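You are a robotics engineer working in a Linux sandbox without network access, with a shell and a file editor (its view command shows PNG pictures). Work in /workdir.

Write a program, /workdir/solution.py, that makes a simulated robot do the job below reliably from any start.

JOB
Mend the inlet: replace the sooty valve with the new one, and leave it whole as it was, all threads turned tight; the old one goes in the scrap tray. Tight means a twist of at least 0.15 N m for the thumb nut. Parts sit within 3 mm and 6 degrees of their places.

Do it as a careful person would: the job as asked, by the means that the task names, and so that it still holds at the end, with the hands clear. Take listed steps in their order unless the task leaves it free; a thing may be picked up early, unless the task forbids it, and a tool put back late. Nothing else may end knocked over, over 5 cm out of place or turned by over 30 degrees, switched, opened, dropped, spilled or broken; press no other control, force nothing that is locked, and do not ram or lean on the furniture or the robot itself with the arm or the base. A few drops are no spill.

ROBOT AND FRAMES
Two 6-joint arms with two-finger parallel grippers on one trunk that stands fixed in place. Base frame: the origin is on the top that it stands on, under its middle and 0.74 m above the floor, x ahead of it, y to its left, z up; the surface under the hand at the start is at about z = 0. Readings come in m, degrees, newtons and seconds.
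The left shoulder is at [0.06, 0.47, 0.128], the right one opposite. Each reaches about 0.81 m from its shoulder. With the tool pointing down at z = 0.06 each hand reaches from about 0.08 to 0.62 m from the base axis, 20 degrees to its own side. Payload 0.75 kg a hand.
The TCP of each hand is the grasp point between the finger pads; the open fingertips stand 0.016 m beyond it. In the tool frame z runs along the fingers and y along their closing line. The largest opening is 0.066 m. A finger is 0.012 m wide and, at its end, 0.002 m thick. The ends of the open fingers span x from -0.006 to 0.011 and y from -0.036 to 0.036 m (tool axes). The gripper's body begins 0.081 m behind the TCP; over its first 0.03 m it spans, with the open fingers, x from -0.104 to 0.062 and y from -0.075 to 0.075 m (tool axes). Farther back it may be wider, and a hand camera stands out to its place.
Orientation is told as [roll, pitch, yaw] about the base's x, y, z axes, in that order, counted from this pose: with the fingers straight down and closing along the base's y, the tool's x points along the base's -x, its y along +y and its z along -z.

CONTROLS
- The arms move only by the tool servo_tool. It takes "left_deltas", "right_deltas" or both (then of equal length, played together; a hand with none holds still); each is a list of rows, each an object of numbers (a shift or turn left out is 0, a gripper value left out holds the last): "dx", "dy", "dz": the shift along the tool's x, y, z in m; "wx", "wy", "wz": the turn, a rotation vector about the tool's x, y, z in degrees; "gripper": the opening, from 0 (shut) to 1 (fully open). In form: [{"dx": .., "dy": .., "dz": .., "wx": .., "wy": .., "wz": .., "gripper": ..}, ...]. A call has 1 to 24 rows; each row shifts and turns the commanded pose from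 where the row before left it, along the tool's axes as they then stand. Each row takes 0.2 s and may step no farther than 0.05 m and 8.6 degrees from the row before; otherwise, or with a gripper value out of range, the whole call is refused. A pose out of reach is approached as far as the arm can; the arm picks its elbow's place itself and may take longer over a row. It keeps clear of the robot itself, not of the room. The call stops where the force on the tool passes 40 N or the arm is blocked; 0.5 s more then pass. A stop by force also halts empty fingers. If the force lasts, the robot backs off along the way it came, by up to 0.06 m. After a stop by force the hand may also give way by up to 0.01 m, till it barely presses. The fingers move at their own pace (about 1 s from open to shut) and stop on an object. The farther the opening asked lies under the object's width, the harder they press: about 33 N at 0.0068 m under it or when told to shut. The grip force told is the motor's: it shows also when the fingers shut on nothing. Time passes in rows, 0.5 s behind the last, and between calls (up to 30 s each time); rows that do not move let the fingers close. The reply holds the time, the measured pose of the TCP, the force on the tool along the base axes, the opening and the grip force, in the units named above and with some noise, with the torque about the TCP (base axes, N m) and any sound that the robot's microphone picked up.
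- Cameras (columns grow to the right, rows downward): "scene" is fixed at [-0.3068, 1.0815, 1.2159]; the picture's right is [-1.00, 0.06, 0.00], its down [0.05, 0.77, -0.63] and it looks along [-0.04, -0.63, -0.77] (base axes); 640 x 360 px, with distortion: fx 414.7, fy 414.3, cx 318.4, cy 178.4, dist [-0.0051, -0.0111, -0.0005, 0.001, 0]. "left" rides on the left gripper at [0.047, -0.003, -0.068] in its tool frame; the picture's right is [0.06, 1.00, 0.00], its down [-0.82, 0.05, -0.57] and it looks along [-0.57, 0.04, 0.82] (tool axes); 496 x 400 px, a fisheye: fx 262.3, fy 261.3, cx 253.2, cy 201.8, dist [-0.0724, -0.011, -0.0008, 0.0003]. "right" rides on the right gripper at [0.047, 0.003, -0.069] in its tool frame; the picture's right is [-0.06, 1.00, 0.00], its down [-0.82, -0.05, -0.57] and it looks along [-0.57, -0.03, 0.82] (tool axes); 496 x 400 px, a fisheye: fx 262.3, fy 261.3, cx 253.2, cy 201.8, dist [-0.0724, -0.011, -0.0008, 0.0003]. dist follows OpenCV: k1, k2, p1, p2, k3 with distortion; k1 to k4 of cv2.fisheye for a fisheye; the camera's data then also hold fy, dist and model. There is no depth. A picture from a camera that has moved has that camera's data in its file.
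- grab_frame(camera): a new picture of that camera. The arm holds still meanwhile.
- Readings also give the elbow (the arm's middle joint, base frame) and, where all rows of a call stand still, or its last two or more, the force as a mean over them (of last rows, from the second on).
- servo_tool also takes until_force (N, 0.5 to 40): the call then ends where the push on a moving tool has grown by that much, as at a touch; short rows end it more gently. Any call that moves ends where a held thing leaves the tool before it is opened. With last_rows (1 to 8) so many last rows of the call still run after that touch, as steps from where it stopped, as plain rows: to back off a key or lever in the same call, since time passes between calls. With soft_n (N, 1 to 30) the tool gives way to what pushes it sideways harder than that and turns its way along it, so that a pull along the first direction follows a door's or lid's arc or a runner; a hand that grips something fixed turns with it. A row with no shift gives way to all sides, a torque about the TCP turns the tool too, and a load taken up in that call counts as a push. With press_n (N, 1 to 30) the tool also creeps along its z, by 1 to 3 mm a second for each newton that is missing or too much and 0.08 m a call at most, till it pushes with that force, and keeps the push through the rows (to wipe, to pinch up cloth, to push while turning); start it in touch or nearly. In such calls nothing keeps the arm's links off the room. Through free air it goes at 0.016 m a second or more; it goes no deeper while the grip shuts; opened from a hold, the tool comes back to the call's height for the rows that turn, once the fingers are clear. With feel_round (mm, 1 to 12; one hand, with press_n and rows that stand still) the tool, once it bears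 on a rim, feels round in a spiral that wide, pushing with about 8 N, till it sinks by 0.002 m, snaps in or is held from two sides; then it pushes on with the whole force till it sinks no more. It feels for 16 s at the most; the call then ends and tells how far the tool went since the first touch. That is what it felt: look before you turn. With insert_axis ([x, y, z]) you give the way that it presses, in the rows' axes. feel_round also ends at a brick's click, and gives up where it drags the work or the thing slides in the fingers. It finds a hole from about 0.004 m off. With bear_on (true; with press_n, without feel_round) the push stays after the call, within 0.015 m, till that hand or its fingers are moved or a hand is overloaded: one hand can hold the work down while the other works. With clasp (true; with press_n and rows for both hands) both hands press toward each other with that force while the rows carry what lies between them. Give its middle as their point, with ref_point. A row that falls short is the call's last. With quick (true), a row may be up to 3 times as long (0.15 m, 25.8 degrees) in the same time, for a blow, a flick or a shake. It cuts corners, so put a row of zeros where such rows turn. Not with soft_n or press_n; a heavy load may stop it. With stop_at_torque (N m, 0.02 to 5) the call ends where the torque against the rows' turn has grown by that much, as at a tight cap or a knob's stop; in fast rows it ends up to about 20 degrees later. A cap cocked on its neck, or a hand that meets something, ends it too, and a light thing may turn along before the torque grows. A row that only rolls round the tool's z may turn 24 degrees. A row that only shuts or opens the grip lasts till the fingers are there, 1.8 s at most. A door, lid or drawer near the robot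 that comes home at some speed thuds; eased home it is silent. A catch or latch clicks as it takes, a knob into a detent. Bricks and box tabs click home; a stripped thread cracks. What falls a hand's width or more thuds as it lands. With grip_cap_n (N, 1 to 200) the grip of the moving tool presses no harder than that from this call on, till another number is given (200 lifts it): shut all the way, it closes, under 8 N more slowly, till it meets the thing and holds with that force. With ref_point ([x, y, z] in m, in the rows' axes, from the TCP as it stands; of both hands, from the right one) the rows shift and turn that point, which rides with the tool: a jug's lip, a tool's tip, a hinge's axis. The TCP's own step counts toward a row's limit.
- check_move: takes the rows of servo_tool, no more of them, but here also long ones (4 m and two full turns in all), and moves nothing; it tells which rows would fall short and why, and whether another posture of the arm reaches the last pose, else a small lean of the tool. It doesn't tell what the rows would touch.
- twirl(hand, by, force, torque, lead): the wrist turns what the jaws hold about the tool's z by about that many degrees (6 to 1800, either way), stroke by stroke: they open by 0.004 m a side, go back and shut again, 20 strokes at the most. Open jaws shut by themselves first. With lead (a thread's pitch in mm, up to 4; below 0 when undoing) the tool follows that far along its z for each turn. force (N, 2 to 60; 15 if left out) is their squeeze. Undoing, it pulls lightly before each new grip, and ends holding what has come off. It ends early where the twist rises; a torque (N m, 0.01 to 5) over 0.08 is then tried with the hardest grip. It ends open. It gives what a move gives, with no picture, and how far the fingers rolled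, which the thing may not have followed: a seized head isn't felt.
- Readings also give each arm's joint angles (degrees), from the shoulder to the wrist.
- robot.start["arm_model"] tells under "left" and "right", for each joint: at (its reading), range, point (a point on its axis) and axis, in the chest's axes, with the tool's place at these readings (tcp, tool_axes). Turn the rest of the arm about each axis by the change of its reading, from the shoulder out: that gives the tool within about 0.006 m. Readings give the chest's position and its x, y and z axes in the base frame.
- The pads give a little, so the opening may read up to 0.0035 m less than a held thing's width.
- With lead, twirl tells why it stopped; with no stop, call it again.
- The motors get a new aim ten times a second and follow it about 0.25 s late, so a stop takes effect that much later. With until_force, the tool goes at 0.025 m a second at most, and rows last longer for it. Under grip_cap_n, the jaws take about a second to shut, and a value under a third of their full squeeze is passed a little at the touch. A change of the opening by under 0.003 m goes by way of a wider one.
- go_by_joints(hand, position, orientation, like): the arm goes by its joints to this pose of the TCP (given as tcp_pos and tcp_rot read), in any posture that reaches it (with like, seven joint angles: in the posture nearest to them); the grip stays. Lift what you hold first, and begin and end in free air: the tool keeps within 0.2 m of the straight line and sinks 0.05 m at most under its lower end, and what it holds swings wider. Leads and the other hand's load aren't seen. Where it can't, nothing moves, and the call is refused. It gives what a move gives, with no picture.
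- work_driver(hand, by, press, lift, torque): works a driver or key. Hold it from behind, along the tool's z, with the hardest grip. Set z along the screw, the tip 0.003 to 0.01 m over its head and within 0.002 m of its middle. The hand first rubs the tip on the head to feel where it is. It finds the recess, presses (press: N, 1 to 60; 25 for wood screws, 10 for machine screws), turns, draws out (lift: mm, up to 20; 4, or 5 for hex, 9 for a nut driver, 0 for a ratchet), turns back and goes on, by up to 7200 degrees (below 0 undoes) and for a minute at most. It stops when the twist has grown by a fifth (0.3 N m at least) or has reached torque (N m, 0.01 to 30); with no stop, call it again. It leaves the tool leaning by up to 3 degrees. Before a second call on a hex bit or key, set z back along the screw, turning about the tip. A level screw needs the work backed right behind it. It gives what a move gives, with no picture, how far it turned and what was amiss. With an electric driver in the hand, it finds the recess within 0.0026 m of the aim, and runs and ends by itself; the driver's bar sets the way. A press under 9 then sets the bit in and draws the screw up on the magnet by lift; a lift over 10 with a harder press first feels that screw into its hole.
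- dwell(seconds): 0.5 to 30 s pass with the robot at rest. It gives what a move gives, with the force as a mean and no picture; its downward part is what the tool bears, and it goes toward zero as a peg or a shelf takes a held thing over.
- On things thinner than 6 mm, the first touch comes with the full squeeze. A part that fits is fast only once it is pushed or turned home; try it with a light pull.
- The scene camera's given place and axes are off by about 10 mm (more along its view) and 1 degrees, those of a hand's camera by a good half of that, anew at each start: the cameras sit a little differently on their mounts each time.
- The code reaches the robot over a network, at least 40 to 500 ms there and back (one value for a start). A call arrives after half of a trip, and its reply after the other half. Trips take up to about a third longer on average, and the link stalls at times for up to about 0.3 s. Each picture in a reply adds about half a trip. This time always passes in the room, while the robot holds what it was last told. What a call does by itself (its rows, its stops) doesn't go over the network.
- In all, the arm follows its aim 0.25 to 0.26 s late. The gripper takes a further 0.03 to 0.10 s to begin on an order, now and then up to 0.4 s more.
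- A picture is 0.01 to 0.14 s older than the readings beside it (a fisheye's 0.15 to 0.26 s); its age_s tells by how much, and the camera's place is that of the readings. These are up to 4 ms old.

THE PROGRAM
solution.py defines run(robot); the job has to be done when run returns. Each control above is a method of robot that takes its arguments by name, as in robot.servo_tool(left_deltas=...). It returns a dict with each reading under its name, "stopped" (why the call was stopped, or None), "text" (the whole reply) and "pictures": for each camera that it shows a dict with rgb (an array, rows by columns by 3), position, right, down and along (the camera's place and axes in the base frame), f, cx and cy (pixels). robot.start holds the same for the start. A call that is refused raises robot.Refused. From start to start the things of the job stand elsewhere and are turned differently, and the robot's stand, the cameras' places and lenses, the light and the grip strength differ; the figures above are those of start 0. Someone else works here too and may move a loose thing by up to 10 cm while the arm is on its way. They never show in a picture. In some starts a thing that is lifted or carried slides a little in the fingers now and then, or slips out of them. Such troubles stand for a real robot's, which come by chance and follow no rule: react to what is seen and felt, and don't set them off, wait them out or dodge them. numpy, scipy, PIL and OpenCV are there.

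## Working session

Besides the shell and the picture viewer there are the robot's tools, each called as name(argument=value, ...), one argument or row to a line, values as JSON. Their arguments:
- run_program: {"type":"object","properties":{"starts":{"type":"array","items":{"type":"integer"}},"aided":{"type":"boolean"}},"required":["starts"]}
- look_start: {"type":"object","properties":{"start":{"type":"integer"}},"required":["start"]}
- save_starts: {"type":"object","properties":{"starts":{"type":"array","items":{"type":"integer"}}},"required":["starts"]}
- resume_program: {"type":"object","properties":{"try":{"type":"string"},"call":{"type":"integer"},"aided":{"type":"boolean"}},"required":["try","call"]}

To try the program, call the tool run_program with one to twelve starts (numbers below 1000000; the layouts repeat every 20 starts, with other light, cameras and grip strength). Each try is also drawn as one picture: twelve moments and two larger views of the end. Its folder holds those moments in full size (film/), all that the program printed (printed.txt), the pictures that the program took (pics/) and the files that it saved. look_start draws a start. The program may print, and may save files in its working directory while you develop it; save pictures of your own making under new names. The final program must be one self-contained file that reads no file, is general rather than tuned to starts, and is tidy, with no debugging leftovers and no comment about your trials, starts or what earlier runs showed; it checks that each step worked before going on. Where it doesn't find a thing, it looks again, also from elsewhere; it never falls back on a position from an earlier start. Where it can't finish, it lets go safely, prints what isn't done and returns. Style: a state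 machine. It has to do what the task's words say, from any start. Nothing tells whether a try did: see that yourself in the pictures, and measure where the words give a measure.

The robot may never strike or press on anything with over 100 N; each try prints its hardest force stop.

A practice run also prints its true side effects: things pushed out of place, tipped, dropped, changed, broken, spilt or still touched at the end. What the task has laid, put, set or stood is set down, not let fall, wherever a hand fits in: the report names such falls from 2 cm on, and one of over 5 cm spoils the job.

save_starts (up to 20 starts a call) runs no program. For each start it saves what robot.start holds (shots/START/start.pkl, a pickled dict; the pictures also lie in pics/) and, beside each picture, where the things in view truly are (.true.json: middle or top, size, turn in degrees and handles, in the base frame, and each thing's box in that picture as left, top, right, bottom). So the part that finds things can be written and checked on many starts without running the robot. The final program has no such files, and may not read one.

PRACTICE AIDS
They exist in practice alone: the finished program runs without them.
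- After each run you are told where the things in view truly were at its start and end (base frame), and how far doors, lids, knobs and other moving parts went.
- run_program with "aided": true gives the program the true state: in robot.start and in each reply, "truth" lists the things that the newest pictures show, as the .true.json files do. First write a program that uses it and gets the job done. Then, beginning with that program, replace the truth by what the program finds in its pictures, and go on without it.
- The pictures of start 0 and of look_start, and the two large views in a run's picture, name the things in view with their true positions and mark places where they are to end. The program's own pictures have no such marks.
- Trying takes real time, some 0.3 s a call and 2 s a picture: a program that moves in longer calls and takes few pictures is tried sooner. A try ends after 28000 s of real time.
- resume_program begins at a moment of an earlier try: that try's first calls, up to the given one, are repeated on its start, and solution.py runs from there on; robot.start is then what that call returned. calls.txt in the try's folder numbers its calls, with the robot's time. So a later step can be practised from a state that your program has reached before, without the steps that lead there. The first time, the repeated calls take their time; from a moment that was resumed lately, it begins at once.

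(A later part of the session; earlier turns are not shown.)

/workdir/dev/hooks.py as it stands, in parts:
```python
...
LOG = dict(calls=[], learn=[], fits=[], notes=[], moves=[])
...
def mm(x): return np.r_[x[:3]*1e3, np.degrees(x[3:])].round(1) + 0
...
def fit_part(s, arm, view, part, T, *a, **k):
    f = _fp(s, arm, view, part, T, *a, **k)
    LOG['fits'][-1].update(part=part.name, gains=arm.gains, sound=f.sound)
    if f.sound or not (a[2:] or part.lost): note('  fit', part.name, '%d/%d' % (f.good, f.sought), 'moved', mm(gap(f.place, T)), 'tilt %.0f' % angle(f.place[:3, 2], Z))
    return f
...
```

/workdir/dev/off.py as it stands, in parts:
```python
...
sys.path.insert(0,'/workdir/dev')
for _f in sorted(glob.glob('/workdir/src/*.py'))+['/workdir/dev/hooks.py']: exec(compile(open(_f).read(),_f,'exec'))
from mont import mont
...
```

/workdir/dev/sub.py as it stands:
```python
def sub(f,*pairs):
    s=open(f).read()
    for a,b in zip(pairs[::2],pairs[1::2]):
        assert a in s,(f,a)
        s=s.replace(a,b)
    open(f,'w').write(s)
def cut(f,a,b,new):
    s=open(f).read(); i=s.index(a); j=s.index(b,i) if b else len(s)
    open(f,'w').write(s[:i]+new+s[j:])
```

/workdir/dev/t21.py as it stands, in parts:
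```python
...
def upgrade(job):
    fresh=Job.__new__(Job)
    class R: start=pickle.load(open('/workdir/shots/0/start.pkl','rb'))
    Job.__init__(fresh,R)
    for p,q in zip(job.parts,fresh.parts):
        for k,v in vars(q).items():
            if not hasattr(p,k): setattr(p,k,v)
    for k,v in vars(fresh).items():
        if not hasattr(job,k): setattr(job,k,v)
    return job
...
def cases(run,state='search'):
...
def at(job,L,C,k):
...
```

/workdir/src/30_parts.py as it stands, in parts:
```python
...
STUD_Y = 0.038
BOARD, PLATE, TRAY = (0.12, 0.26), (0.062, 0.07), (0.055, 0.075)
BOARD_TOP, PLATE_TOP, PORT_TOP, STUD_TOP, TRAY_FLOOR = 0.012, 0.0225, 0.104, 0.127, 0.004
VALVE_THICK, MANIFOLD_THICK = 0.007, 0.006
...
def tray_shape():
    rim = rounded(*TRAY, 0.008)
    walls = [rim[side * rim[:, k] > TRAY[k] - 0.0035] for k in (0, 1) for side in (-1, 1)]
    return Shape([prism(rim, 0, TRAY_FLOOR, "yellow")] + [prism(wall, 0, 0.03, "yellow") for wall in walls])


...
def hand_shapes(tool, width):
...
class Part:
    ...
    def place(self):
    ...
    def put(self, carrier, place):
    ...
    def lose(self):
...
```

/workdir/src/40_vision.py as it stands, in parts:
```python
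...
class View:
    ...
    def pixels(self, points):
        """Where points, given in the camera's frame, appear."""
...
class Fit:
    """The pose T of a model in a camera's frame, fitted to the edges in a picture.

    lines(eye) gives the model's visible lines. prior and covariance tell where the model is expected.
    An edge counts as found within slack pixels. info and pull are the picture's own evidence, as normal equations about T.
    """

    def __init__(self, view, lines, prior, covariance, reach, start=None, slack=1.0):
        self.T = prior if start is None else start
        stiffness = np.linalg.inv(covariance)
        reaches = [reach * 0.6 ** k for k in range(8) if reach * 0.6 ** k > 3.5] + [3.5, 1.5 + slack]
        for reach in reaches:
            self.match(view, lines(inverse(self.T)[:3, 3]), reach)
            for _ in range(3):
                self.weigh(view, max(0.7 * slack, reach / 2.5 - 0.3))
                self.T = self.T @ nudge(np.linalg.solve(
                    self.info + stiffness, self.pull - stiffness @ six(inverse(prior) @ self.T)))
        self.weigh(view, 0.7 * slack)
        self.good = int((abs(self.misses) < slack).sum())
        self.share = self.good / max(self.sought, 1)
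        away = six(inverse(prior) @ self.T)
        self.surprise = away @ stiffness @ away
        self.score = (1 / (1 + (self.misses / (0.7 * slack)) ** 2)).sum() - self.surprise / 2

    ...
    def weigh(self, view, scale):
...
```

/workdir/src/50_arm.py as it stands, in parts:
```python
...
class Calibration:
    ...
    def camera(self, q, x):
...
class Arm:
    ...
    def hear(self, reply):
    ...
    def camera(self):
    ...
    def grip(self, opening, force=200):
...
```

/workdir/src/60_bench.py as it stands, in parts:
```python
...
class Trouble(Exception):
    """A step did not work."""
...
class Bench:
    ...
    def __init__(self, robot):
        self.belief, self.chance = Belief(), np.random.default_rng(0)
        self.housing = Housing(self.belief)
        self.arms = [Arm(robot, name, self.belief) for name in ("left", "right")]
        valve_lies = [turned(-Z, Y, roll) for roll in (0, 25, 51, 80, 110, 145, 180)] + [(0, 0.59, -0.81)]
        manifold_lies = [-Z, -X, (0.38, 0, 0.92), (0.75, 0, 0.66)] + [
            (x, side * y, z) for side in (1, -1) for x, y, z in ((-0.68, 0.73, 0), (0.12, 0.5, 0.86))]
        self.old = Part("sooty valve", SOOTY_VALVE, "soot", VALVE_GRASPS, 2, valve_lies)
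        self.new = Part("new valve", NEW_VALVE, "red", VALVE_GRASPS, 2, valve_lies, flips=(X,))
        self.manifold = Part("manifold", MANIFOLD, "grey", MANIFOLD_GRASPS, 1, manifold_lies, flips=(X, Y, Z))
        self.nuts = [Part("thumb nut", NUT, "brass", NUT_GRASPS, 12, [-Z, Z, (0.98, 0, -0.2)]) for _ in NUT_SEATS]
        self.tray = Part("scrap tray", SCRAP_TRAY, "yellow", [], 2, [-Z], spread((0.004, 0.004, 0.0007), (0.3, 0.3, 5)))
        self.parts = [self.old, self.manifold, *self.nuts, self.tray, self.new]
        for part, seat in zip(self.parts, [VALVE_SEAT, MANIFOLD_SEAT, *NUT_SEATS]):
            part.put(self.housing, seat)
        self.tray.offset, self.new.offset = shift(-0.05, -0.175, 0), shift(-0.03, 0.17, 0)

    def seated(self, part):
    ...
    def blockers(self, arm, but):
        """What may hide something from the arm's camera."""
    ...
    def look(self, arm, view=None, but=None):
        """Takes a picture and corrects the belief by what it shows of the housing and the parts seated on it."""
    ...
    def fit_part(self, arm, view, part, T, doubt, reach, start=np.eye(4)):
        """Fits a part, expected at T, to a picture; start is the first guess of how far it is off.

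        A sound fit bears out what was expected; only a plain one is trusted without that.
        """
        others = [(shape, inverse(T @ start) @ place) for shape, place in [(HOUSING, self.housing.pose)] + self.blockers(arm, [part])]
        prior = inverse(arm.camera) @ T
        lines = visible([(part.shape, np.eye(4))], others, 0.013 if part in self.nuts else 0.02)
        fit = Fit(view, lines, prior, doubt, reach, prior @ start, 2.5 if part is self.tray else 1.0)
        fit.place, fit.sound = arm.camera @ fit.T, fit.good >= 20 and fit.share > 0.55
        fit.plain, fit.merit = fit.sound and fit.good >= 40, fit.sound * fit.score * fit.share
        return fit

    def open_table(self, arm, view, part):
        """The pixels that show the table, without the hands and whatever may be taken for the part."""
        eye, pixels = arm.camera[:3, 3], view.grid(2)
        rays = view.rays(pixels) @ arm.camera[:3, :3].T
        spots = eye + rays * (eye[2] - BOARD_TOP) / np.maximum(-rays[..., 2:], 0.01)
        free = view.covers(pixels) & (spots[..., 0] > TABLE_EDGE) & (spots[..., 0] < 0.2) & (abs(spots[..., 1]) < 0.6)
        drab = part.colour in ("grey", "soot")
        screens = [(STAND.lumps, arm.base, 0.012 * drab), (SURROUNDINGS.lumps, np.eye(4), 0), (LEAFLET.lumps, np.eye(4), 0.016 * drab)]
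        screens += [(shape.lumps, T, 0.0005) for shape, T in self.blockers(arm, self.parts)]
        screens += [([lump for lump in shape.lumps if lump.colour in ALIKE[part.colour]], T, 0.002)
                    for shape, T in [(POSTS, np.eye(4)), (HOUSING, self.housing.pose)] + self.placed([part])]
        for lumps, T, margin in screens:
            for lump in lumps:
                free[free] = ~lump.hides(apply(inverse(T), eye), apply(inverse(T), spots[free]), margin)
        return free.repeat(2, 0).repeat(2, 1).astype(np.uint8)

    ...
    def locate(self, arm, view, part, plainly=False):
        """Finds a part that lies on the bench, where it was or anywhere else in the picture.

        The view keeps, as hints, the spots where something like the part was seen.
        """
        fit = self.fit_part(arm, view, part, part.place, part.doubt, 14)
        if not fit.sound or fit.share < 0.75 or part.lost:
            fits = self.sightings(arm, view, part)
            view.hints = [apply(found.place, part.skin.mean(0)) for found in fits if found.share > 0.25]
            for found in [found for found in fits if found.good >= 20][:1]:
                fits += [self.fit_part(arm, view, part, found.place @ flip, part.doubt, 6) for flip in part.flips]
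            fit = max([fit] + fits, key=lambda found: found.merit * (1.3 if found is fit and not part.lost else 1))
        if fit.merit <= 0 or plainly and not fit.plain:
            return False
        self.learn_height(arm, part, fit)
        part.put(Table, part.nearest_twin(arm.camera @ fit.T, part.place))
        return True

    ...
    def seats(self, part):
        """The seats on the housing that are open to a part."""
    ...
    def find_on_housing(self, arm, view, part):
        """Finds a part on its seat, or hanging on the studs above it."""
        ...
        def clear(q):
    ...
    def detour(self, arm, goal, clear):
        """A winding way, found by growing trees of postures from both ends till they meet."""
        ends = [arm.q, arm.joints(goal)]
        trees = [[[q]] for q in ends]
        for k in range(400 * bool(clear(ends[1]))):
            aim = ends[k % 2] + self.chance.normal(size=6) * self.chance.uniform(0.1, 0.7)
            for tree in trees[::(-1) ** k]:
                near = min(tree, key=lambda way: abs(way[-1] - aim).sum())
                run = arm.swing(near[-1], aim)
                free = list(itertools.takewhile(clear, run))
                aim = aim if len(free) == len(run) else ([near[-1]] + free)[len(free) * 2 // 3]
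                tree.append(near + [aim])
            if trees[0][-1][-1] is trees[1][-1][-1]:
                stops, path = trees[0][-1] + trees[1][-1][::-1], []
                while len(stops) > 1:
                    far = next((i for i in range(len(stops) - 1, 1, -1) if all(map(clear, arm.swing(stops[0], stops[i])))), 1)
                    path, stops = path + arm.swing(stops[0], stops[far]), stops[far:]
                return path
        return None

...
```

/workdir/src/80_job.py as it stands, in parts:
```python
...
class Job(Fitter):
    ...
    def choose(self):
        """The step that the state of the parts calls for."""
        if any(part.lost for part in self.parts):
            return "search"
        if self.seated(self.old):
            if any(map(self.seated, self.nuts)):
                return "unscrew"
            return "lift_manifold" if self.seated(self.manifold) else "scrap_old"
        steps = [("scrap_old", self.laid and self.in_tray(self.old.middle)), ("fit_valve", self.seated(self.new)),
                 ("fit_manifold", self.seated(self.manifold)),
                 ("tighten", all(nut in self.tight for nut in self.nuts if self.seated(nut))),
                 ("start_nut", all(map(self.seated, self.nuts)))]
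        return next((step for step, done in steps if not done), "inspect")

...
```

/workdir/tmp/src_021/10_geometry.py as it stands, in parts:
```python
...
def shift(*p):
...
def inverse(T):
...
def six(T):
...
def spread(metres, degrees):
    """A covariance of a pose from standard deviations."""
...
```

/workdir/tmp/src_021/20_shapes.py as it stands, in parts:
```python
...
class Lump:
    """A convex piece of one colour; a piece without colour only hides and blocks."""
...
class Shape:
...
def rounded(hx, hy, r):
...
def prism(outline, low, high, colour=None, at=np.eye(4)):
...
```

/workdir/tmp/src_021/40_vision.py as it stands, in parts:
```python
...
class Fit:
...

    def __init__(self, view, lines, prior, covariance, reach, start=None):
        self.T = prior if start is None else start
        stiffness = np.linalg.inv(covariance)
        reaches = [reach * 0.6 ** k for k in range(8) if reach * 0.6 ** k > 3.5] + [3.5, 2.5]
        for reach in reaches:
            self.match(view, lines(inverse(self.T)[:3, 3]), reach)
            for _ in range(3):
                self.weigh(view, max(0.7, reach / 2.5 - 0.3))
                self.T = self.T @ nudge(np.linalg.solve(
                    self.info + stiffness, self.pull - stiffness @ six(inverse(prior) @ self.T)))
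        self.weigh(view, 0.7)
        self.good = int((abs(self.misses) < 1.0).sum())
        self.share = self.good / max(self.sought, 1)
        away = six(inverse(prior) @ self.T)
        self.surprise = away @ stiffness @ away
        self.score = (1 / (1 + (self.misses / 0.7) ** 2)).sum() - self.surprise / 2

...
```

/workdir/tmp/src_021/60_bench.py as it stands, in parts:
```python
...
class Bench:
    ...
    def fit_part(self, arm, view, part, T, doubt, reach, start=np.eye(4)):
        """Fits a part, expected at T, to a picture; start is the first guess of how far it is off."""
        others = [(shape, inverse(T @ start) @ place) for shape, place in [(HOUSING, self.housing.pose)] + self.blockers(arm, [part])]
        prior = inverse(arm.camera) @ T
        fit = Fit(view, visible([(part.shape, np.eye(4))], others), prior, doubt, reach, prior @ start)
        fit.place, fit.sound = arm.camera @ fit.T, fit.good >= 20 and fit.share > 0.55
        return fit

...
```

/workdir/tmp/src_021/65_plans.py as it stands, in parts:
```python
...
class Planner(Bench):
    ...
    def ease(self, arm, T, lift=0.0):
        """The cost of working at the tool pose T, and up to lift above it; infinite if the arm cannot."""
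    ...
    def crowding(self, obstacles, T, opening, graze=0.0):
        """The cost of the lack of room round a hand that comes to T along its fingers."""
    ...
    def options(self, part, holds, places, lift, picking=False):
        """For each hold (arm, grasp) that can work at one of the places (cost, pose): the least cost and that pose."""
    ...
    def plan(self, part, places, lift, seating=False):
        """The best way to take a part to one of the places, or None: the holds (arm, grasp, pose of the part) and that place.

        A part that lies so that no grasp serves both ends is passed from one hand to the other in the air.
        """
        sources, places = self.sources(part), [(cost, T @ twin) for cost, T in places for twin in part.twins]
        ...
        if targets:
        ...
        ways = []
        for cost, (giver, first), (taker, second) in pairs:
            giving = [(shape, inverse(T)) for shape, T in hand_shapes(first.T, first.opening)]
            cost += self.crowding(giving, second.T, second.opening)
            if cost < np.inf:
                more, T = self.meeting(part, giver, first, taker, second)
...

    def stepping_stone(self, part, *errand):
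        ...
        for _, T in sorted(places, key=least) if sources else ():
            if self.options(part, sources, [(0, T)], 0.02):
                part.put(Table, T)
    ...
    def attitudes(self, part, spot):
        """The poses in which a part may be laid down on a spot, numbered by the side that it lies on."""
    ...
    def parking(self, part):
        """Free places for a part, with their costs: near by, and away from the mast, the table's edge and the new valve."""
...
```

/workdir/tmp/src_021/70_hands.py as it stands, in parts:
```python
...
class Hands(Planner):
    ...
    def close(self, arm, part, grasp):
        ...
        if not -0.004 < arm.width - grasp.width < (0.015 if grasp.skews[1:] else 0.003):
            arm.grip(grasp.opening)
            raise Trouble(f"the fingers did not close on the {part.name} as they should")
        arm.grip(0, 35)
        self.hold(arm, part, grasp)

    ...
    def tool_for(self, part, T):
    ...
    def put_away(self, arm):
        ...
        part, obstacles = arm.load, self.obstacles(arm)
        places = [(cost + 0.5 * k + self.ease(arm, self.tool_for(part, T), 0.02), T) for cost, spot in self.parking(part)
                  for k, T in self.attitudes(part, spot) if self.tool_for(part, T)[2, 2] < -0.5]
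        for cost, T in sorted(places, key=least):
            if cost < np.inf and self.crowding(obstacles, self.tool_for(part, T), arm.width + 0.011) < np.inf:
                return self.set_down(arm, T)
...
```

```bash
cd /workdir; python3 - <<'E'
import sys; sys.path.insert(0,'dev')
from sub import *
sub('src/40_vision.py','''    An edge counts as found within slack pixels. info and pull''','''    info and pull''','reach, start=None, slack=1.0):','reach, start=None):',
'max(0.7 * slack, reach / 2.5 - 0.3)','max(0.7, reach / 2.5 - 0.3)',
'''        self.weigh(view, 0.7 * slack)
        self.good = int((abs(self.misses) < slack).sum())''','''        self.weigh(view, 0.7)
        self.good = int((abs(self.misses) < 1.0).sum())''',
'(self.misses / (0.7 * slack)) ** 2)).sum()','(self.misses / 0.7) ** 2)).sum()',
'+ [3.5, 1.5 + slack]','+ [3.5, 2.5]')
sub('src/60_bench.py','reach, prior @ start, 2.5 if part is self.tray else 1.0)','reach, prior @ start)',
'part.place, part.doubt, 14)','part.place, part.doubt, 26 if part is self.tray else 14)',
'for shape, T in self.blockers(arm, self.parts)]','for shape, T in self.blockers(arm, [other for other in self.parts if other is not arm.load])]')
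sub('src/30_parts.py','(0.055, 0.075)','(0.053, 0.073)',
'''[prism(rim, 0, TRAY_FLOOR, "yellow")] + [prism(wall, 0, 0.03, "yellow") for wall in walls]''','''[prism(0.96 * rim, 0.001, TRAY_FLOOR, "yellow")] + [prism(wall, 0, 0.028, "yellow") for wall in walls]''')
E
cat > dev/t25.py <<'E'
"""replay tray fits with the valve in hand"""
from t21 import *
for run in sys.argv[1:]:
    out=[]
    for n,k,job,L,C,h in cases(run,'scrap_old'):
        ks=[int(x.split()[0]) for x in L['notes'] if 'fit scrap tray' in x and n<int(x.split()[0])<n+30]
        for k in sorted(set(ks))[:2]:
            arm,v=at(job,L,C,k); job.look(arm,v)
            held=[f for f in L['fits'] if f['id'] and f['id'][0]==k and f.get('part')=='sooty valve' and f['sound']]
            if held: job.old.put(arm,arm.camera@held[0]['T']); arm.load=job.old if arm.squeeze>3 else None
            old=[x.split('tray ')[1].split()[0] for x in L['notes'] if x.startswith('%d fit scrap tray'%k)][0]
            m=len(LOG['fits']); ok=job.locate(arm,v,job.tray); f=LOG['fits'][m]
            tr=[np.array(t['centre'])-h for t in C[k][3]['truth'] if t['name']=='scrap tray' and 'centre' in t]
            out.append('%d old %s new %d/%d %s %s'%(k,old,f['good'],f['sought'],ok,tr and ((job.tray.place[:2,3]-tr[0][:2])*1000).round()))
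    print(run[-2:],' | '.join(out),flush=True)
E
python3 dev/t25.py 021_start{13,14,17,18} > tmp/a.txt 2>&1 & python3 dev/t25.py 021_start{20,22,23,26,30} > tmp/b.txt 2>&1; wait; cat tmp/a.txt tmp/b.txt
```

```text
Traceback (most recent call last):
  File "/workdir/dev/t25.py", line 8, in <module>
    arm,v=at(job,L,C,k); job.look(arm,v)
          ~~^^^^^^^^^^^
  File "/workdir/dev/t21.py", line 27, in at
    for a in job.arms: a.hear(C[k][3] if 'left_tcp_pos' in C[k][3] else C[k-1][3])
                       ~~~~~~^^^^^^^^^^^^^^^^^^^^^^^^^^^^^^^^^^^^^^^^^^^^^^^^^^^^^
  File "/workdir/src/50_arm.py", line 171, in hear
    before, self.q = self.q, self.readings(reply)
                             ~~~~~~~~~~~~~^^^^^^^
  File "/workdir/src/50_arm.py", line 167, in readings
    R = Rotation.from_euler("xyz", reply[self.name + "_tcp_rot"], degrees=True).as_matrix() @ DOWN
                                   ~~~~~^^^^^^^^^^^^^^^^^^^^^^^^
KeyError: 'left_tcp_rot'
Traceback (most recent call last):
  File "/workdir/dev/t25.py", line 8, in <module>
    arm,v=at(job,L,C,k); job.look(arm,v)
          ~~^^^^^^^^^^^
  File "/workdir/dev/t21.py", line 27, in at
    for a in job.arms: a.hear(C[k][3] if 'left_tcp_pos' in C[k][3] else C[k-1][3])
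                       ~~~~~~^^^^^^^^^^^^^^^^^^^^^^^^^^^^^^^^^^^^^^^^^^^^^^^^^^^^^
  File "/workdir/src/50_arm.py", line 171, in hear
    before, self.q = self.q, self.readings(reply)
                             ~~~~~~~~~~~~~^^^^^^^
  File "/workdir/src/50_arm.py", line 167, in readings
    R = Rotation.from_euler("xyz", reply[self.name + "_tcp_rot"], degrees=True).as_matrix() @ DOWN
                                   ~~~~~^^^^^^^^^^^^^^^^^^^^^^^^
KeyError: 'left_tcp_rot'
```

```bash
cd /workdir; python3 - <<'E'
import sys; sys.path.insert(0,'dev')
from sub import *
sub('dev/t21.py',"a.hear(C[k][3] if 'left_tcp_pos' in C[k][3] else C[k-1][3])","a.hear(next(C[j][3] for j in range(k,0,-1) if 'left_tcp_rot' in C[j][3]))")
E
python3 dev/t25.py 021_start{13,14,17,18} > tmp/a.txt 2>&1 & python3 dev/t25.py 021_start{20,22,23,26,30} > tmp/b.txt 2>&1; wait; cat tmp/a.txt tmp/b.txt
```

```text
13 179 old 58/88 new 29/51 True [ 1. -2.] | 188 old 82/94 new 60/74 True [ 1. -1.]
14 228 old 111/133 new 41/70 True [-2. -3.] | 237 old 88/92 new 71/75 True [-0. -3.]
17 171 old 43/65 new 22/65 False [3. 2.] | 180 old 84/107 new 18/90 False [3. 2.]
18 179 old 46/66 new 26/63 False [4. 2.] | 188 old 86/99 new 27/89 False [4. 2.]
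20 175 old 52/65 new 26/64 False [2. 2.] | 184 old 91/109 new 15/88 False [2. 2.]
22 224 old 120/143 new 71/101 True [ 0. -3.] | 238 old 140/164 new 79/108 True [-0. -3.]
23 206 old 64/73 new 25/60 False [-1.  1.] | 216 old 89/115 new 42/95 False [-2.  1.]
26 168 old 59/63 new 33/41 True [ 1. -2.] | 178 old 88/91 new 33/48 True [ 1. -2.]
30 204 old 11/74 new 26/66 False [12.  1.] | 206 old 4/28 new 4/24 False [12.  1.] | 283 old 85/118 new 51/82 True [-0. -2.]
```

```bash
cd /workdir; cat > dev/t23.py <<'E'
from t21 import *
import off
S=[]
for run in ['021_start%d'%s for s in (13,14,17,18,20,22,23,26)]:
    far=0
    for n,k,job,L,C,h in cases(run):
        if k>20: break
        if not job.tray.lost or far: continue
        arm,v=at(job,L,C,k); job.look(arm,v); S.append(('far',job,arm,v)); far=1
    for n,k,job,L,C,h in cases(run,'scrap_old'):
        ks=sorted({int(x.split()[0]) for x in L['notes'] if 'fit scrap tray' in x and n<int(x.split()[0])<n+30})
        if len(ks)>1:
            k=ks[1]; arm,v=at(job,L,C,k); job.look(arm,v); job.old.lost=True; S.append(('near',job,arm,v)); break
print(len(S))
def shape(hx,hy,H,t):
    rim,foot=rounded(hx,hy,.008),rounded(hx-t,hy-t,.008)
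    sides=[side*rim[:,k]>(hx,hy)[k]-0.0035 for k in (0,1) for side in (-1,1)]
    return Shape([prism(rounded(hx-t-.002,hy-t-.002,.008),.001,TRAY_FLOOR,'yellow')]+[Lump([(*p,0) for p in foot[s]]+[(*p,H) for p in rim[s]],'yellow') for s in sides])
for a in eval(sys.argv[1]):
    sh=shape(*a); s=str(a)
    for kind in('far','near'):
      g=[];P=[]
      for kd,job,arm,v in S:
        if kd!=kind: continue
        job.tray.shape=sh
        f=job.fit_part(arm,v,job.tray,shift(-.05,-.175,.012),spread(.005,(1,1,3)),10); g.append(f.share); P.append(mm(six(f.place))[[0,1,2]])
        for x in LOG.values(): x.clear()
      s+=' | %s %.2f %.2f %s %s'%(kind,np.mean(g),np.min(g),np.mean(P,0).round(1),np.std(P,0).round(1))
    print(s)
E
python3 dev/t23.py "[(.055,.075,.03,0),(.055,.075,.03,.002),(.055,.075,.026,0),(.055,.075,.022,0)]" > tmp/a.txt & python3 dev/t23.py "[(.053,.073,.028,0),(.054,.074,.028,0),(.054,.074,.03,0),(.0545,.0745,.025,0)]" > tmp/b.txt; wait; cat tmp/a.txt tmp/b.txt
```

```text
16
(0.055, 0.075, 0.03, 0) | far 0.89 0.85 [ -46.7 -170.    -0.4] [2.1 0.6 1.2] | near 0.85 0.77 [ -49.  -174.1    9.9] [1.1 1.7 0.7]
(0.055, 0.075, 0.03, 0.002) | far 0.87 0.82 [ -48.4 -172.6    2.7] [1.6 0.9 1.5] | near 0.86 0.75 [ -49.1 -174.3    9.8] [1.2 1.3 0.7]
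(0.055, 0.075, 0.026, 0) | far 0.90 0.83 [ -47.2 -171.1    4.6] [1.9 0.6 1.1] | near 0.86 0.79 [ -49.3 -174.3   13.5] [1.  1.7 0.8]
(0.055, 0.075, 0.022, 0) | far 0.86 0.68 [ -47.6 -172.2    9.5] [1.7 0.6 1.1] | near 0.85 0.81 [ -49.  -173.8   16.9] [1.2 1.9 1.6]
16
(0.053, 0.073, 0.028, 0) | far 0.89 0.85 [ -49.  -174.7    9.9] [1.4 0.8 1.5] | near 0.87 0.74 [ -49.2 -176.6   15.7] [1.  1.8 0.8]
(0.054, 0.074, 0.028, 0) | far 0.88 0.72 [ -48.  -172.6    5.9] [1.6 0.6 1.1] | near 0.86 0.77 [ -49.2 -175.5   13.7] [1.1 1.6 0.7]
(0.054, 0.074, 0.03, 0) | far 0.88 0.73 [ -47.8 -172.1    3.6] [1.8 0.5 1.2] | near 0.86 0.71 [ -49.2 -175.4   11.7] [1.1 1.8 0.7]
(0.0545, 0.0745, 0.025, 0) | far 0.87 0.66 [ -47.8 -172.4    7.7] [1.6 0.5 1. ] | near 0.86 0.76 [ -49.3 -174.9   15.5] [1.  1.6 0.8]
```

```bash
cd /workdir; python3 - <<'E'
import sys; sys.path.insert(0,'dev')
from sub import *
sub('src/30_parts.py','(0.053, 0.073)','(0.054, 0.074)')
sub('src/60_bench.py','spread((0.004, 0.004, 0.0007), (0.3, 0.3, 5))','spread(0.005, (0.7, 0.7, 5))')
sub('dev/t21.py',"            if not hasattr(p,k): setattr(p,k,v)","            if not hasattr(p,k) or k in('doubt','lying','flips'): setattr(p,k,v)")
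sub('dev/t25.py',"((job.tray.place[:2,3]-tr[0][:2])*1000).round()","((job.tray.place[:3,3]-tr[0]+.015*Z)*1000).round()")
E
python3 dev/t25.py 021_start{13,14,17,18} > tmp/a.txt 2>&1 & python3 dev/t25.py 021_start{20,22,23,26,30} > tmp/b.txt 2>&1; wait; cat tmp/a.txt tmp/b.txt
```

```text
13 179 old 58/88 new 41/60 True [ 3. -1.  1.] | 188 old 82/94 new 53/72 True [-1. -3.  1.]
14 228 old 111/133 new 56/71 True [-0. -1.  1.] | 237 old 88/92 new 70/73 True [-0. -2.  0.]
17 171 old 43/65 new 40/68 True [ 1. -1. -0.] | 180 old 84/107 new 78/83 True [ 1. -2.  2.]
18 179 old 46/66 new 44/62 True [-0. -2.  2.] | 188 old 86/99 new 68/78 True [ 1. -2.  2.]
20 175 old 52/65 new 53/69 True [ 1. -0.  2.] | 184 old 91/109 new 71/88 True [ 0. -2.  1.]
22 224 old 120/143 new 76/104 True [ 0. -1. -2.] | 238 old 140/164 new 104/114 True [-0. -3.  2.]
23 206 old 64/73 new 46/65 True [-1. -2. -1.] | 216 old 89/115 new 64/98 True [-1. -3. -2.]
26 168 old 59/63 new 38/44 True [-1. -2.  1.] | 178 old 88/91 new 64/67 True [-1. -2.  2.]
30 204 old 11/74 new 39/69 True [ 1. -0.  2.] | 206 old 4/28 new 28/31 True [1. 1. 1.] | 283 old 85/118 new 53/81 True [-0. -1. -2.]
```

```bash
cd /workdir; grep -vE " (fit|look) " runs/021_start13/notes.txt | awk '$1>=422' | cut -c1-150 | head -40; python3 dev/show.py 021_start19 164 175 -c 2 -s 1.3 -m 1
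```

```text
422 found thumb nut True [55.1 -151. 18.9 31.7 79.8 0.9]
422 == start_nut
422 plan thumb nut right g251 [55. -151. 19.] left g6 [-123. 103. 121.] to [1. -36. 117.] cpu 9.7
424 plan thumb nut right g205 [56. -150. 19.] left g0 [-115. 184. 110.] to [1. -36. 117.] cpu 10.1
430 close 0.036 0.036
433 hold 0.0356 [-0.1 0.7 -1.9 1.6 -1.5 -0.6]
437 TROUBLE the thumb nut is not seen in the other hand
437 == recover
446 hold 0.0356 [0.4 1. -3.1 1.5 -2.7 -0.5]
449 set down thumb nut [0.3 1. 3. 0.5 0. 0.4]
452 lies thumb nut [1.5 0.2 -0.1 0.9 -3.2 0.1]
453 == survey
462 == start_nut
462 plan thumb nut right g96 [-182. -200. 6.] left g9 [-114. 181. 112.] to [1. -36. 117.] cpu 8.8
469 close 0.0208 0.022
472 hold 0.0205 [0.6 -0.1 0.3 -0.8 -3.1 0.3]
484 close 0.0261 0.022
485 TROUBLE the fingers did not close on the thumb nut as they should
485 == recover
491 TROUBLE there is no place for the thumb nut
491 == recover
495 TROUBLE there is no place for the thumb nut
495 == recover
499 TROUBLE there is no place for the thumb nut
499 == recover
503 TROUBLE there is no place for the thumb nut
503 == recover
507 TROUBLE there is no place for the thumb nut
507 == recover
514 hold 0.0205 [2.1 -0.3 -2.5 -3. 0.9 -0.6]
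517 set down thumb nut [0.2 1.3 2.7 0.4 -0.1 0.]
520 lies thumb nut [1. 3.3 0.9 2.2 0.3 0.7]
522 == survey
531 == start_nut
531 plan thumb nut left g145 [-164. -179. 7.] right g3 [-111. 24. 166.] to [1. -36. 117.] cpu 11.1
538 close 0.0119 0.012
541 hold 0.0116 [0.9 -0.1 -7.8 0. 7.2 -0.1]
553 close 0.0208 0.022
559 hold 0.0205 [0.4 -0.1 1. 0.1 0.9 -0.1]
563 hold 0.0205 [0.4 0. 1.1 0.5 1.2 0.]
```

```bash
cd /workdir; awk '$1>=472 && $1<=492' runs/021_start13/notes.txt | cut -c1-130 | head -24; python3 dev/show.py 021_start13 472-492 549-553 -c 3 -s 1.2 -m 1
```

```text
472 look r 0/0 corr [0. 0. 0. 0. 0. 0.] slid [0. 0. 0.] at [-162 -201 41]
472 fit thumb nut 32/49 moved [-0.2 0.1 0.3 -0.2 3.3 -0.2] tilt 81
472 fit thumb nut 30/47 moved [-0.2 0.2 0.2 0.3 3.2 -0.2] tilt 81
472 fit thumb nut 32/50 moved [-0.2 0.2 0.2 -0.2 3.3 -0.7] tilt 81
472 fit thumb nut 37/56 moved [-0.2 0.1 0.2 -0.3 3.2 0.] tilt 81
472 fit thumb nut 29/47 moved [-0.3 0.2 0.1 -0.2 3. -0.5] tilt 81
472 fit thumb nut 38/54 moved [1.1 0. 3. 0.1 -1.3 -0.5] tilt 77
472 fit thumb nut 39/59 moved [-1.1 -0.1 4. -0.2 8.4 0.] tilt 86
472 fit thumb nut 41/60 moved [-1.3 -0.2 4.3 -0.2 9.5 0.2] tilt 87
472 fit thumb nut 37/47 moved [1.2 0. 3.1 0.2 -1.6 -0.4] tilt 76
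472 fit thumb nut 31/47 moved [-0.2 0.2 0.3 0.3 3.4 -0.3] tilt 81
472 fit thumb nut 26/47 moved [-0.6 0.1 -0.6 0.2 4.9 0.] tilt 83
472 fit thumb nut 37/56 moved [-0.2 0.1 0.2 -0.3 3.2 0.] tilt 81
472 fit thumb nut 31/49 moved [-0.2 0.1 0.3 -0.3 3.3 -0.1] tilt 81
472 fit thumb nut 34/48 moved [-0.2 0.2 0.2 -0.4 3.1 -0.2] tilt 81
472 fit thumb nut 41/57 moved [1.1 0. 2.8 0.1 -1.1 -0.3] tilt 77
472 fit thumb nut 35/53 moved [-0.2 0.1 0.2 -0.3 3.2 -0.1] tilt 81
472 fit thumb nut 47/64 moved [-0.2 0.1 0.6 -0.7 3.3 -0.4] tilt 81
472 fit thumb nut 33/48 moved [-0.3 -0.2 4.2 -0.2 5.3 0.2] tilt 83
472 fit thumb nut 34/48 moved [-0.3 -0.1 3.9 0.1 4.9 0.2] tilt 83
472 fit thumb nut 31/49 moved [-0.2 0.1 0.3 0.2 3.4 -0.2] tilt 81
472 fit thumb nut 31/56 moved [-0.7 0.2 -3. -0.1 -3.9 -0.6] tilt 74
472 fit thumb nut 38/51 moved [0.4 0.2 1.6 -0.3 1.4 -0.7] tilt 79
472 fit thumb nut 30/53 moved [-0.7 0.2 -2.8 -0.2 -3.7 -0.6] tilt 74
```

View /workdir/tmp/m.png

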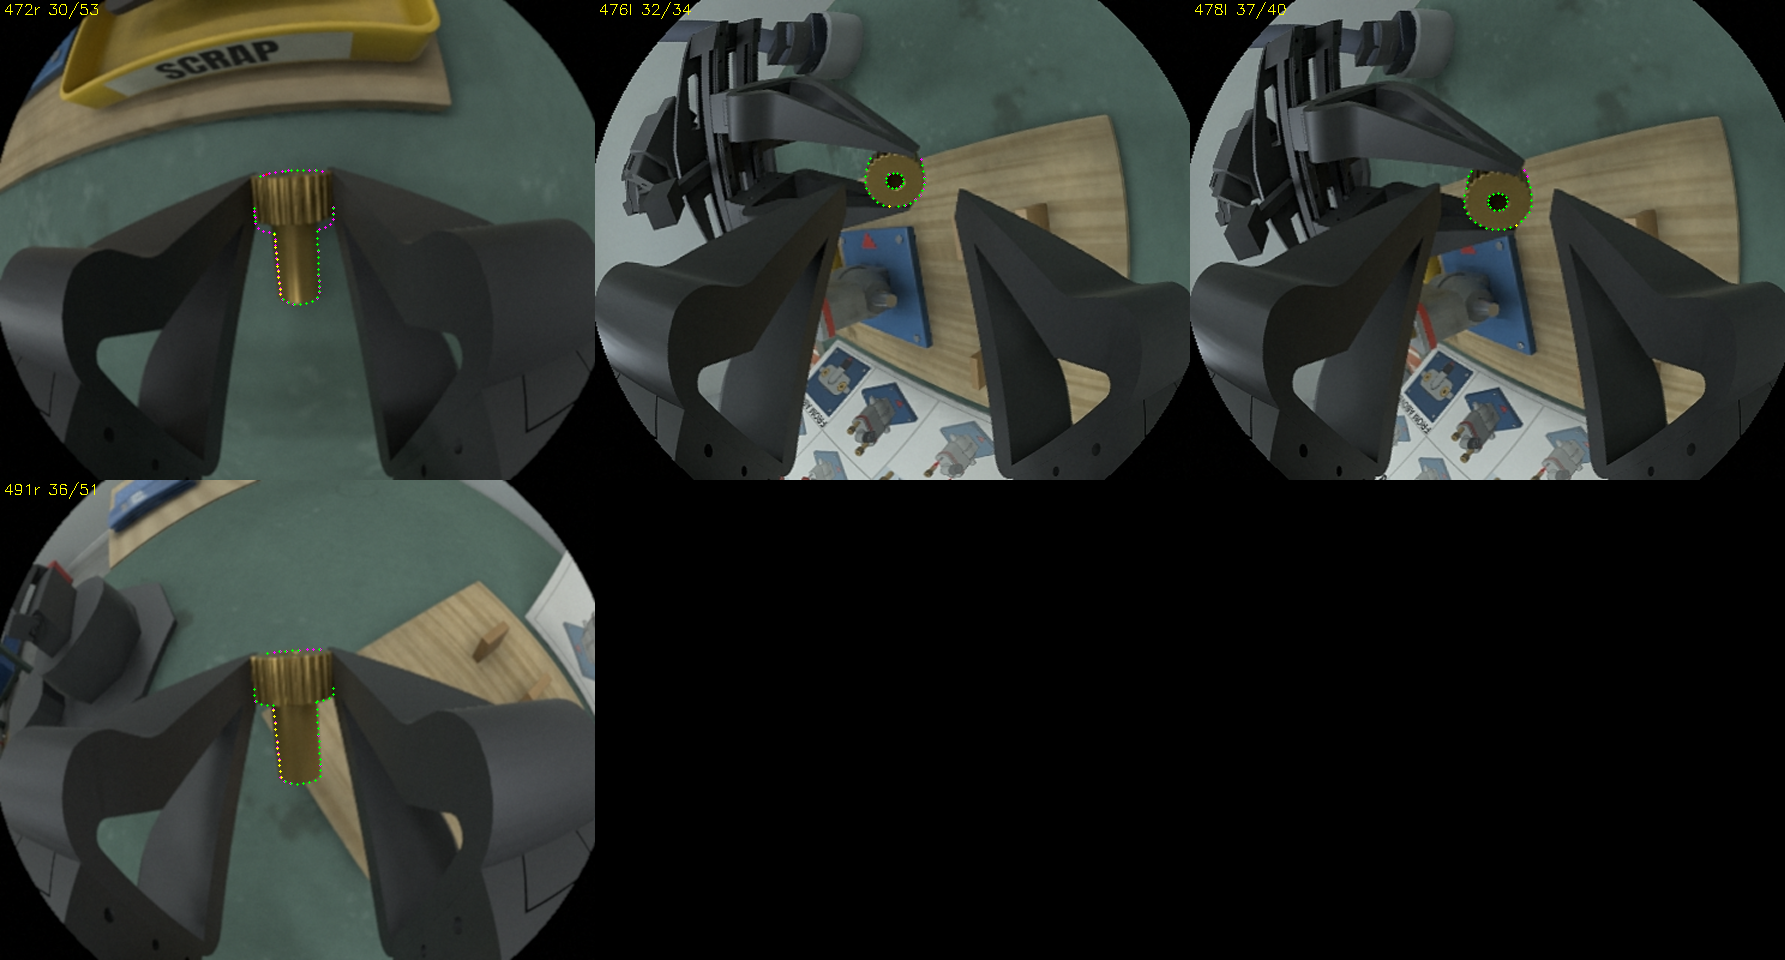

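```bash
cd /workdir; grep -h detour runs/021_*/notes.txt runs/017*/notes.txt | cut -c1-150; python3 dev/show.py 021_start19 164 171-175 -c 3 -s 1.2 -m 1; grep -E "^(16[0-9]|17[0-5]) " runs/021_start19/notes.txt | cut -c1-120 | grep -v "fit manifold [0-9]/" | head
```

```text
296 detour left 39 top 0.29 [-115. -37. 150. 57. 66. 25.] [-3. -21. 99. 3. 102. -1.] cpu 2.2
268 detour right 41 top 0.38 [39. 13. 73. 2. 93. -112.] [110. 6. 95. 1. 77. -41.] cpu 1.7
304 detour left 30 top 0.16 [-114. 4. 99. 1. 79. 67.] [-68. 10. 118. -58. 64. 32.] cpu 0.7
522 detour right 53 top 0.39 [78. 3. 133. -59. 60. 130.] [107. 60. 38. -54. 71. 87.] cpu 8.7
536 detour right None top None [110. 59. 42. -54. 73. 89.] [3. -21. 100. -4. 99. 4.] cpu 14.4
539 detour right None top None [113. 57. 43. -54. 77. 90.] [3. -21. 100. -4. 99. 4.] cpu 16.3
542 detour right 48 top 0.29 [116. 54. 43. -54. 80. 90.] [3. -21. 100. -4. 99. 4.] cpu 10.7
161 look l 115/130 corr [-0.3 0.6 -0.3 0.2 0.1 0.1] slid [-0.1 0.1 0.] at [0 62 198]
161 == search
164 look r 53/62 corr [-0.1 -1.1 -0.3 -0.1 0.1 0.] slid [0. 0. 0.] at [-12 -210 226]
164 fit manifold 20/28 moved [-1. -1. -2.6 -2.8 1.9 -0.8] tilt 3
164 fit manifold 20/28 moved [-1. -1. -2.6 -2.8 1.9 -0.8] tilt 3
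164 found manifold True [-0.4 1.1 111. 0. 0. 0.1]
164 == lift_manifold
164 plan manifold left g60 [-0. 1. 111.] to [-66. 330. 0.] cpu 0.2
167 look l 78/157 77/156 77/156 corr [0.1 -0.1 6.8 -0.8 -0.6 0.] slid [0.1 -0.1 -0.1] at [3 3 178]
174 close 0.0 0.026
```

View /workdir/tmp/m.png

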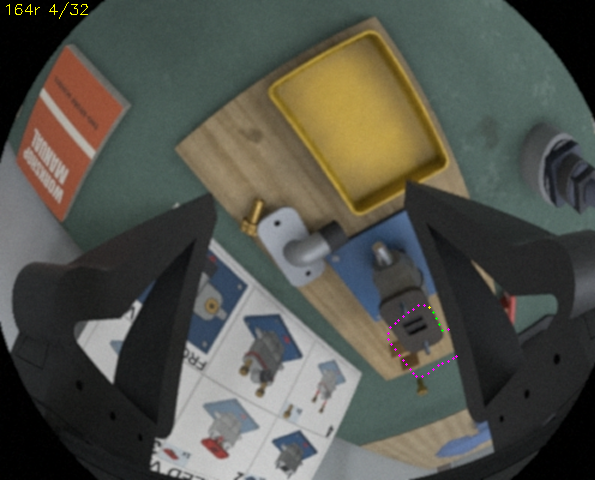

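```bash
cd /workdir; cat > dev/t26.py <<'E'
"""find_on_housing on recorded pictures: present / absent"""
from t21 import *
for run in sys.argv[1:]:
    out=[]
    for state,who in [('lift_manifold','manifold'),('scrap_old','old'),('scrap_old','manifold'),('fit_valve','old'),('survey','manifold'),('survey','old'),('survey','nut'),('tighten','nut')]:
      for i,(n,k,job,L,C,h) in enumerate(cases(run,state)):
        if i>(state=='survey'): break
        if state=='survey': 
            if i==0: continue
            k=sorted(x for x in L['pics'] if x>n)[2]
        arm,v=at(job,L,C,k); job.look(arm,v)
        part=job.nuts[0] if who=='nut' else getattr(job,who)
        if state=='tighten': part=next(p for p in job.nuts if job.seated(p) and p not in job.tight)
        was=job.seated(part); part.lose()
        if not job.seats(part): continue
        m=len(LOG['fits']); ok=job.find_on_housing(arm,v,part); F=max(LOG['fits'][m:],key=lambda f:f['score'])
        out.append('%s%s%s:%s%d/%d'%('' if ok==was==job.seated(part) else '!!',who[:3],'+' if was else '-','' if ok==job.seated(part) else 'hang',F['good'],F['sought']))
        for x in LOG.values(): x.clear()
    print(run[-2:],' '.join(out),flush=True)
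E
timeout 560 python3 dev/t26.py 021_start{13,14,17,18} > tmp/a.txt 2>&1 & timeout 560 python3 dev/t26.py 021_start{20,22,23,26,30} > tmp/b.txt 2>&1; wait; cat tmp/a.txt tmp/b.txt; grep -h -A3 " home " runs/021*/notes.txt runs/017*/notes.txt | grep " fit " | awk '{print $3,$(NF-9)}' | tr '\n' ' '
```

```text
13 man+:89/116 old+:103/105 !!man-:88/134 old-:7/22 man+:76/93 nut+:48/50 nut+:69/71
14 man+:83/106 old+:102/102 !!man-:85/131 old-:7/26 man+:79/97 !!old+:31/60 nut-:9/56 nut+:66/67
17 man+:95/120 old+:108/109 !!man-:89/142 old-:7/18 old-:20/62 nut+:62/63
18 man+:119/137 old+:104/104 !!man-:88/138 old-:4/10 man-:48/99 old+:62/66 nut+:73/78
20 man+:89/111 old+:101/101 !!man-:81/133 old-:0/0 man+:55/82 !!old+:27/50 nut-:1/62
22 man+:95/118 old+:103/103 !!man-:81/132 old-:0/0 man+:82/97 !!old+:10/62 nut-:4/51 nut+:65/70
23 man+:92/117 old+:100/100 !!man-:70/125 old-:0/0 old-:18/63 nut+:63/65
26 man+:101/128 old+:100/101 !!man-:65/113 old-:2/6 old-:17/63
30 man+:93/117 old+:86/87 !!man-:56/98 old-:0/0 old-:15/64 nut+:68/72
new 148/155 manifold 93/108 new 152/160 manifold 109/144 new 148/152 manifold 87/106 new 126/138 manifold 104/115 new 163/187 manifold 128/163 new 142/157 new 143/148 manifold 107/116 new 143/151 manifold 97/107 new 144/153 manifold 114/126 new 121/146 manifold 88/107 new 139/150 manifold 91/106 new 144/159 manifold 99/108 new 158/174 manifold 109/118 new 157/164 manifold 99/110 new 147/177 manifold 90/106 new 147/155 manifold 106/114 
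```

```bash
cd /workdir; python3 - <<'E'
import sys; sys.path.insert(0,'dev')
from sub import *
sub('src/60_bench.py','''        fit.plain, fit.merit = fit.sound and fit.good >= 40, fit.sound * fit.score * fit.share
''','''        on_pipe = ((abs(fit.misses) < 1) & (fit.points[:, 2] > 2 * MANIFOLD_THICK)).sum()
        fit.plain = fit.sound and fit.good >= 40 and (on_pipe >= 15 or part is not self.manifold)
        fit.merit = fit.sound * fit.score * fit.share
''','''A sound fit bears out what was expected; only a plain one is trusted without that.''','''A sound fit bears out what was expected; only a plain one is trusted without that, as all flanges look alike.''',
'for k in range(400 * bool(clear(ends[1]))):','for k in range(1500 * bool(clear(ends[1]))):')
sub('src/70_hands.py','''            arm.grip(grasp.opening)
            raise Trouble(f"the fingers did not close''','''            arm.grip(grasp.opening)
            if self.seated(part):
                part.lose()
            raise Trouble(f"the fingers did not close''',
'''        places = [(cost + 0.5 * k + self.ease(arm, self.tool_for(part, T), 0.02), T) for cost, spot in self.parking(part)
                  for k, T in self.attitudes(part, spot) if self.tool_for(part, T)[2, 2] < -0.5]
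        for cost, T in sorted(places, key=least):
            if cost < np.inf and''','''        places = [(cost + 0.5 * k + 2 * self.tool_for(part, T @ twin)[2, 2], T @ twin) for cost, spot in self.parking(part)
                  for k, T in self.attitudes(part, spot) for twin in part.twins if self.tool_for(part, T @ twin)[2, 2] < -0.35]
        places = [(cost + self.ease(arm, self.tool_for(part, T), 0.02), T) for cost, T in sorted(places, key=least)[:1500]]
        for cost, T in sorted(places, key=least):
            if cost < np.inf and''')
sub('src/65_plans.py','''            giving = [(shape, inverse(T)) for shape, T in hand_shapes(first.T, first.opening)]
            cost += self.crowding(giving, second.T, second.opening)
''','''            giving = [(shape, inverse(T)) for width in (first.width, first.opening) for shape, T in hand_shapes(first.T, width)]
            cost += max(self.crowding(giving, second.T, width) for width in (second.width, second.opening))
''','''self.options(part, sources, [(0, T)], 0.02)''','''self.options(part, sources, [(0, T @ twin) for twin in part.twins], 0.02)''')
sub('dev/t26.py',"('survey','old'),('survey','nut'),('tighten','nut')","","('scrap_old','old'),","","('fit_valve','old'),","",
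"F['good'],F['sought']))","F['good'],F['sought'])+' p%d'%F['pipe'])")
sub('dev/hooks.py',"gains=arm.gains, sound=f.sound)","gains=arm.gains, sound=f.sound, pipe=((abs(f.misses) < 1) & (f.points[:, 2] > .012)).sum())")
E
timeout 560 python3 dev/t26.py 021_start{13,14,17,18} > tmp/a.txt 2>&1 & timeout 560 python3 dev/t26.py 021_start{20,22,23,26,30} > tmp/b.txt 2>&1; wait; cat tmp/a.txt tmp/b.txt
```

```text
13 man+:89/116 p44 man-:88/134 p0 man+:76/93 p30
14 man+:83/106 p37 man-:85/131 p0 man+:79/97 p31
17 man+:95/120 p40 man-:89/142 p0
18 man+:119/137 p54 man-:88/138 p0 man-:48/99 p0
20 man+:89/111 p38 man-:81/133 p0 man+:55/82 p29
22 man+:95/118 p42 man-:81/132 p0 man+:82/97 p30
23 man+:92/117 p39 man-:70/125 p1
26 man+:101/128 p49 man-:65/113 p0
30 man+:93/117 p46 man-:56/98 p1
```

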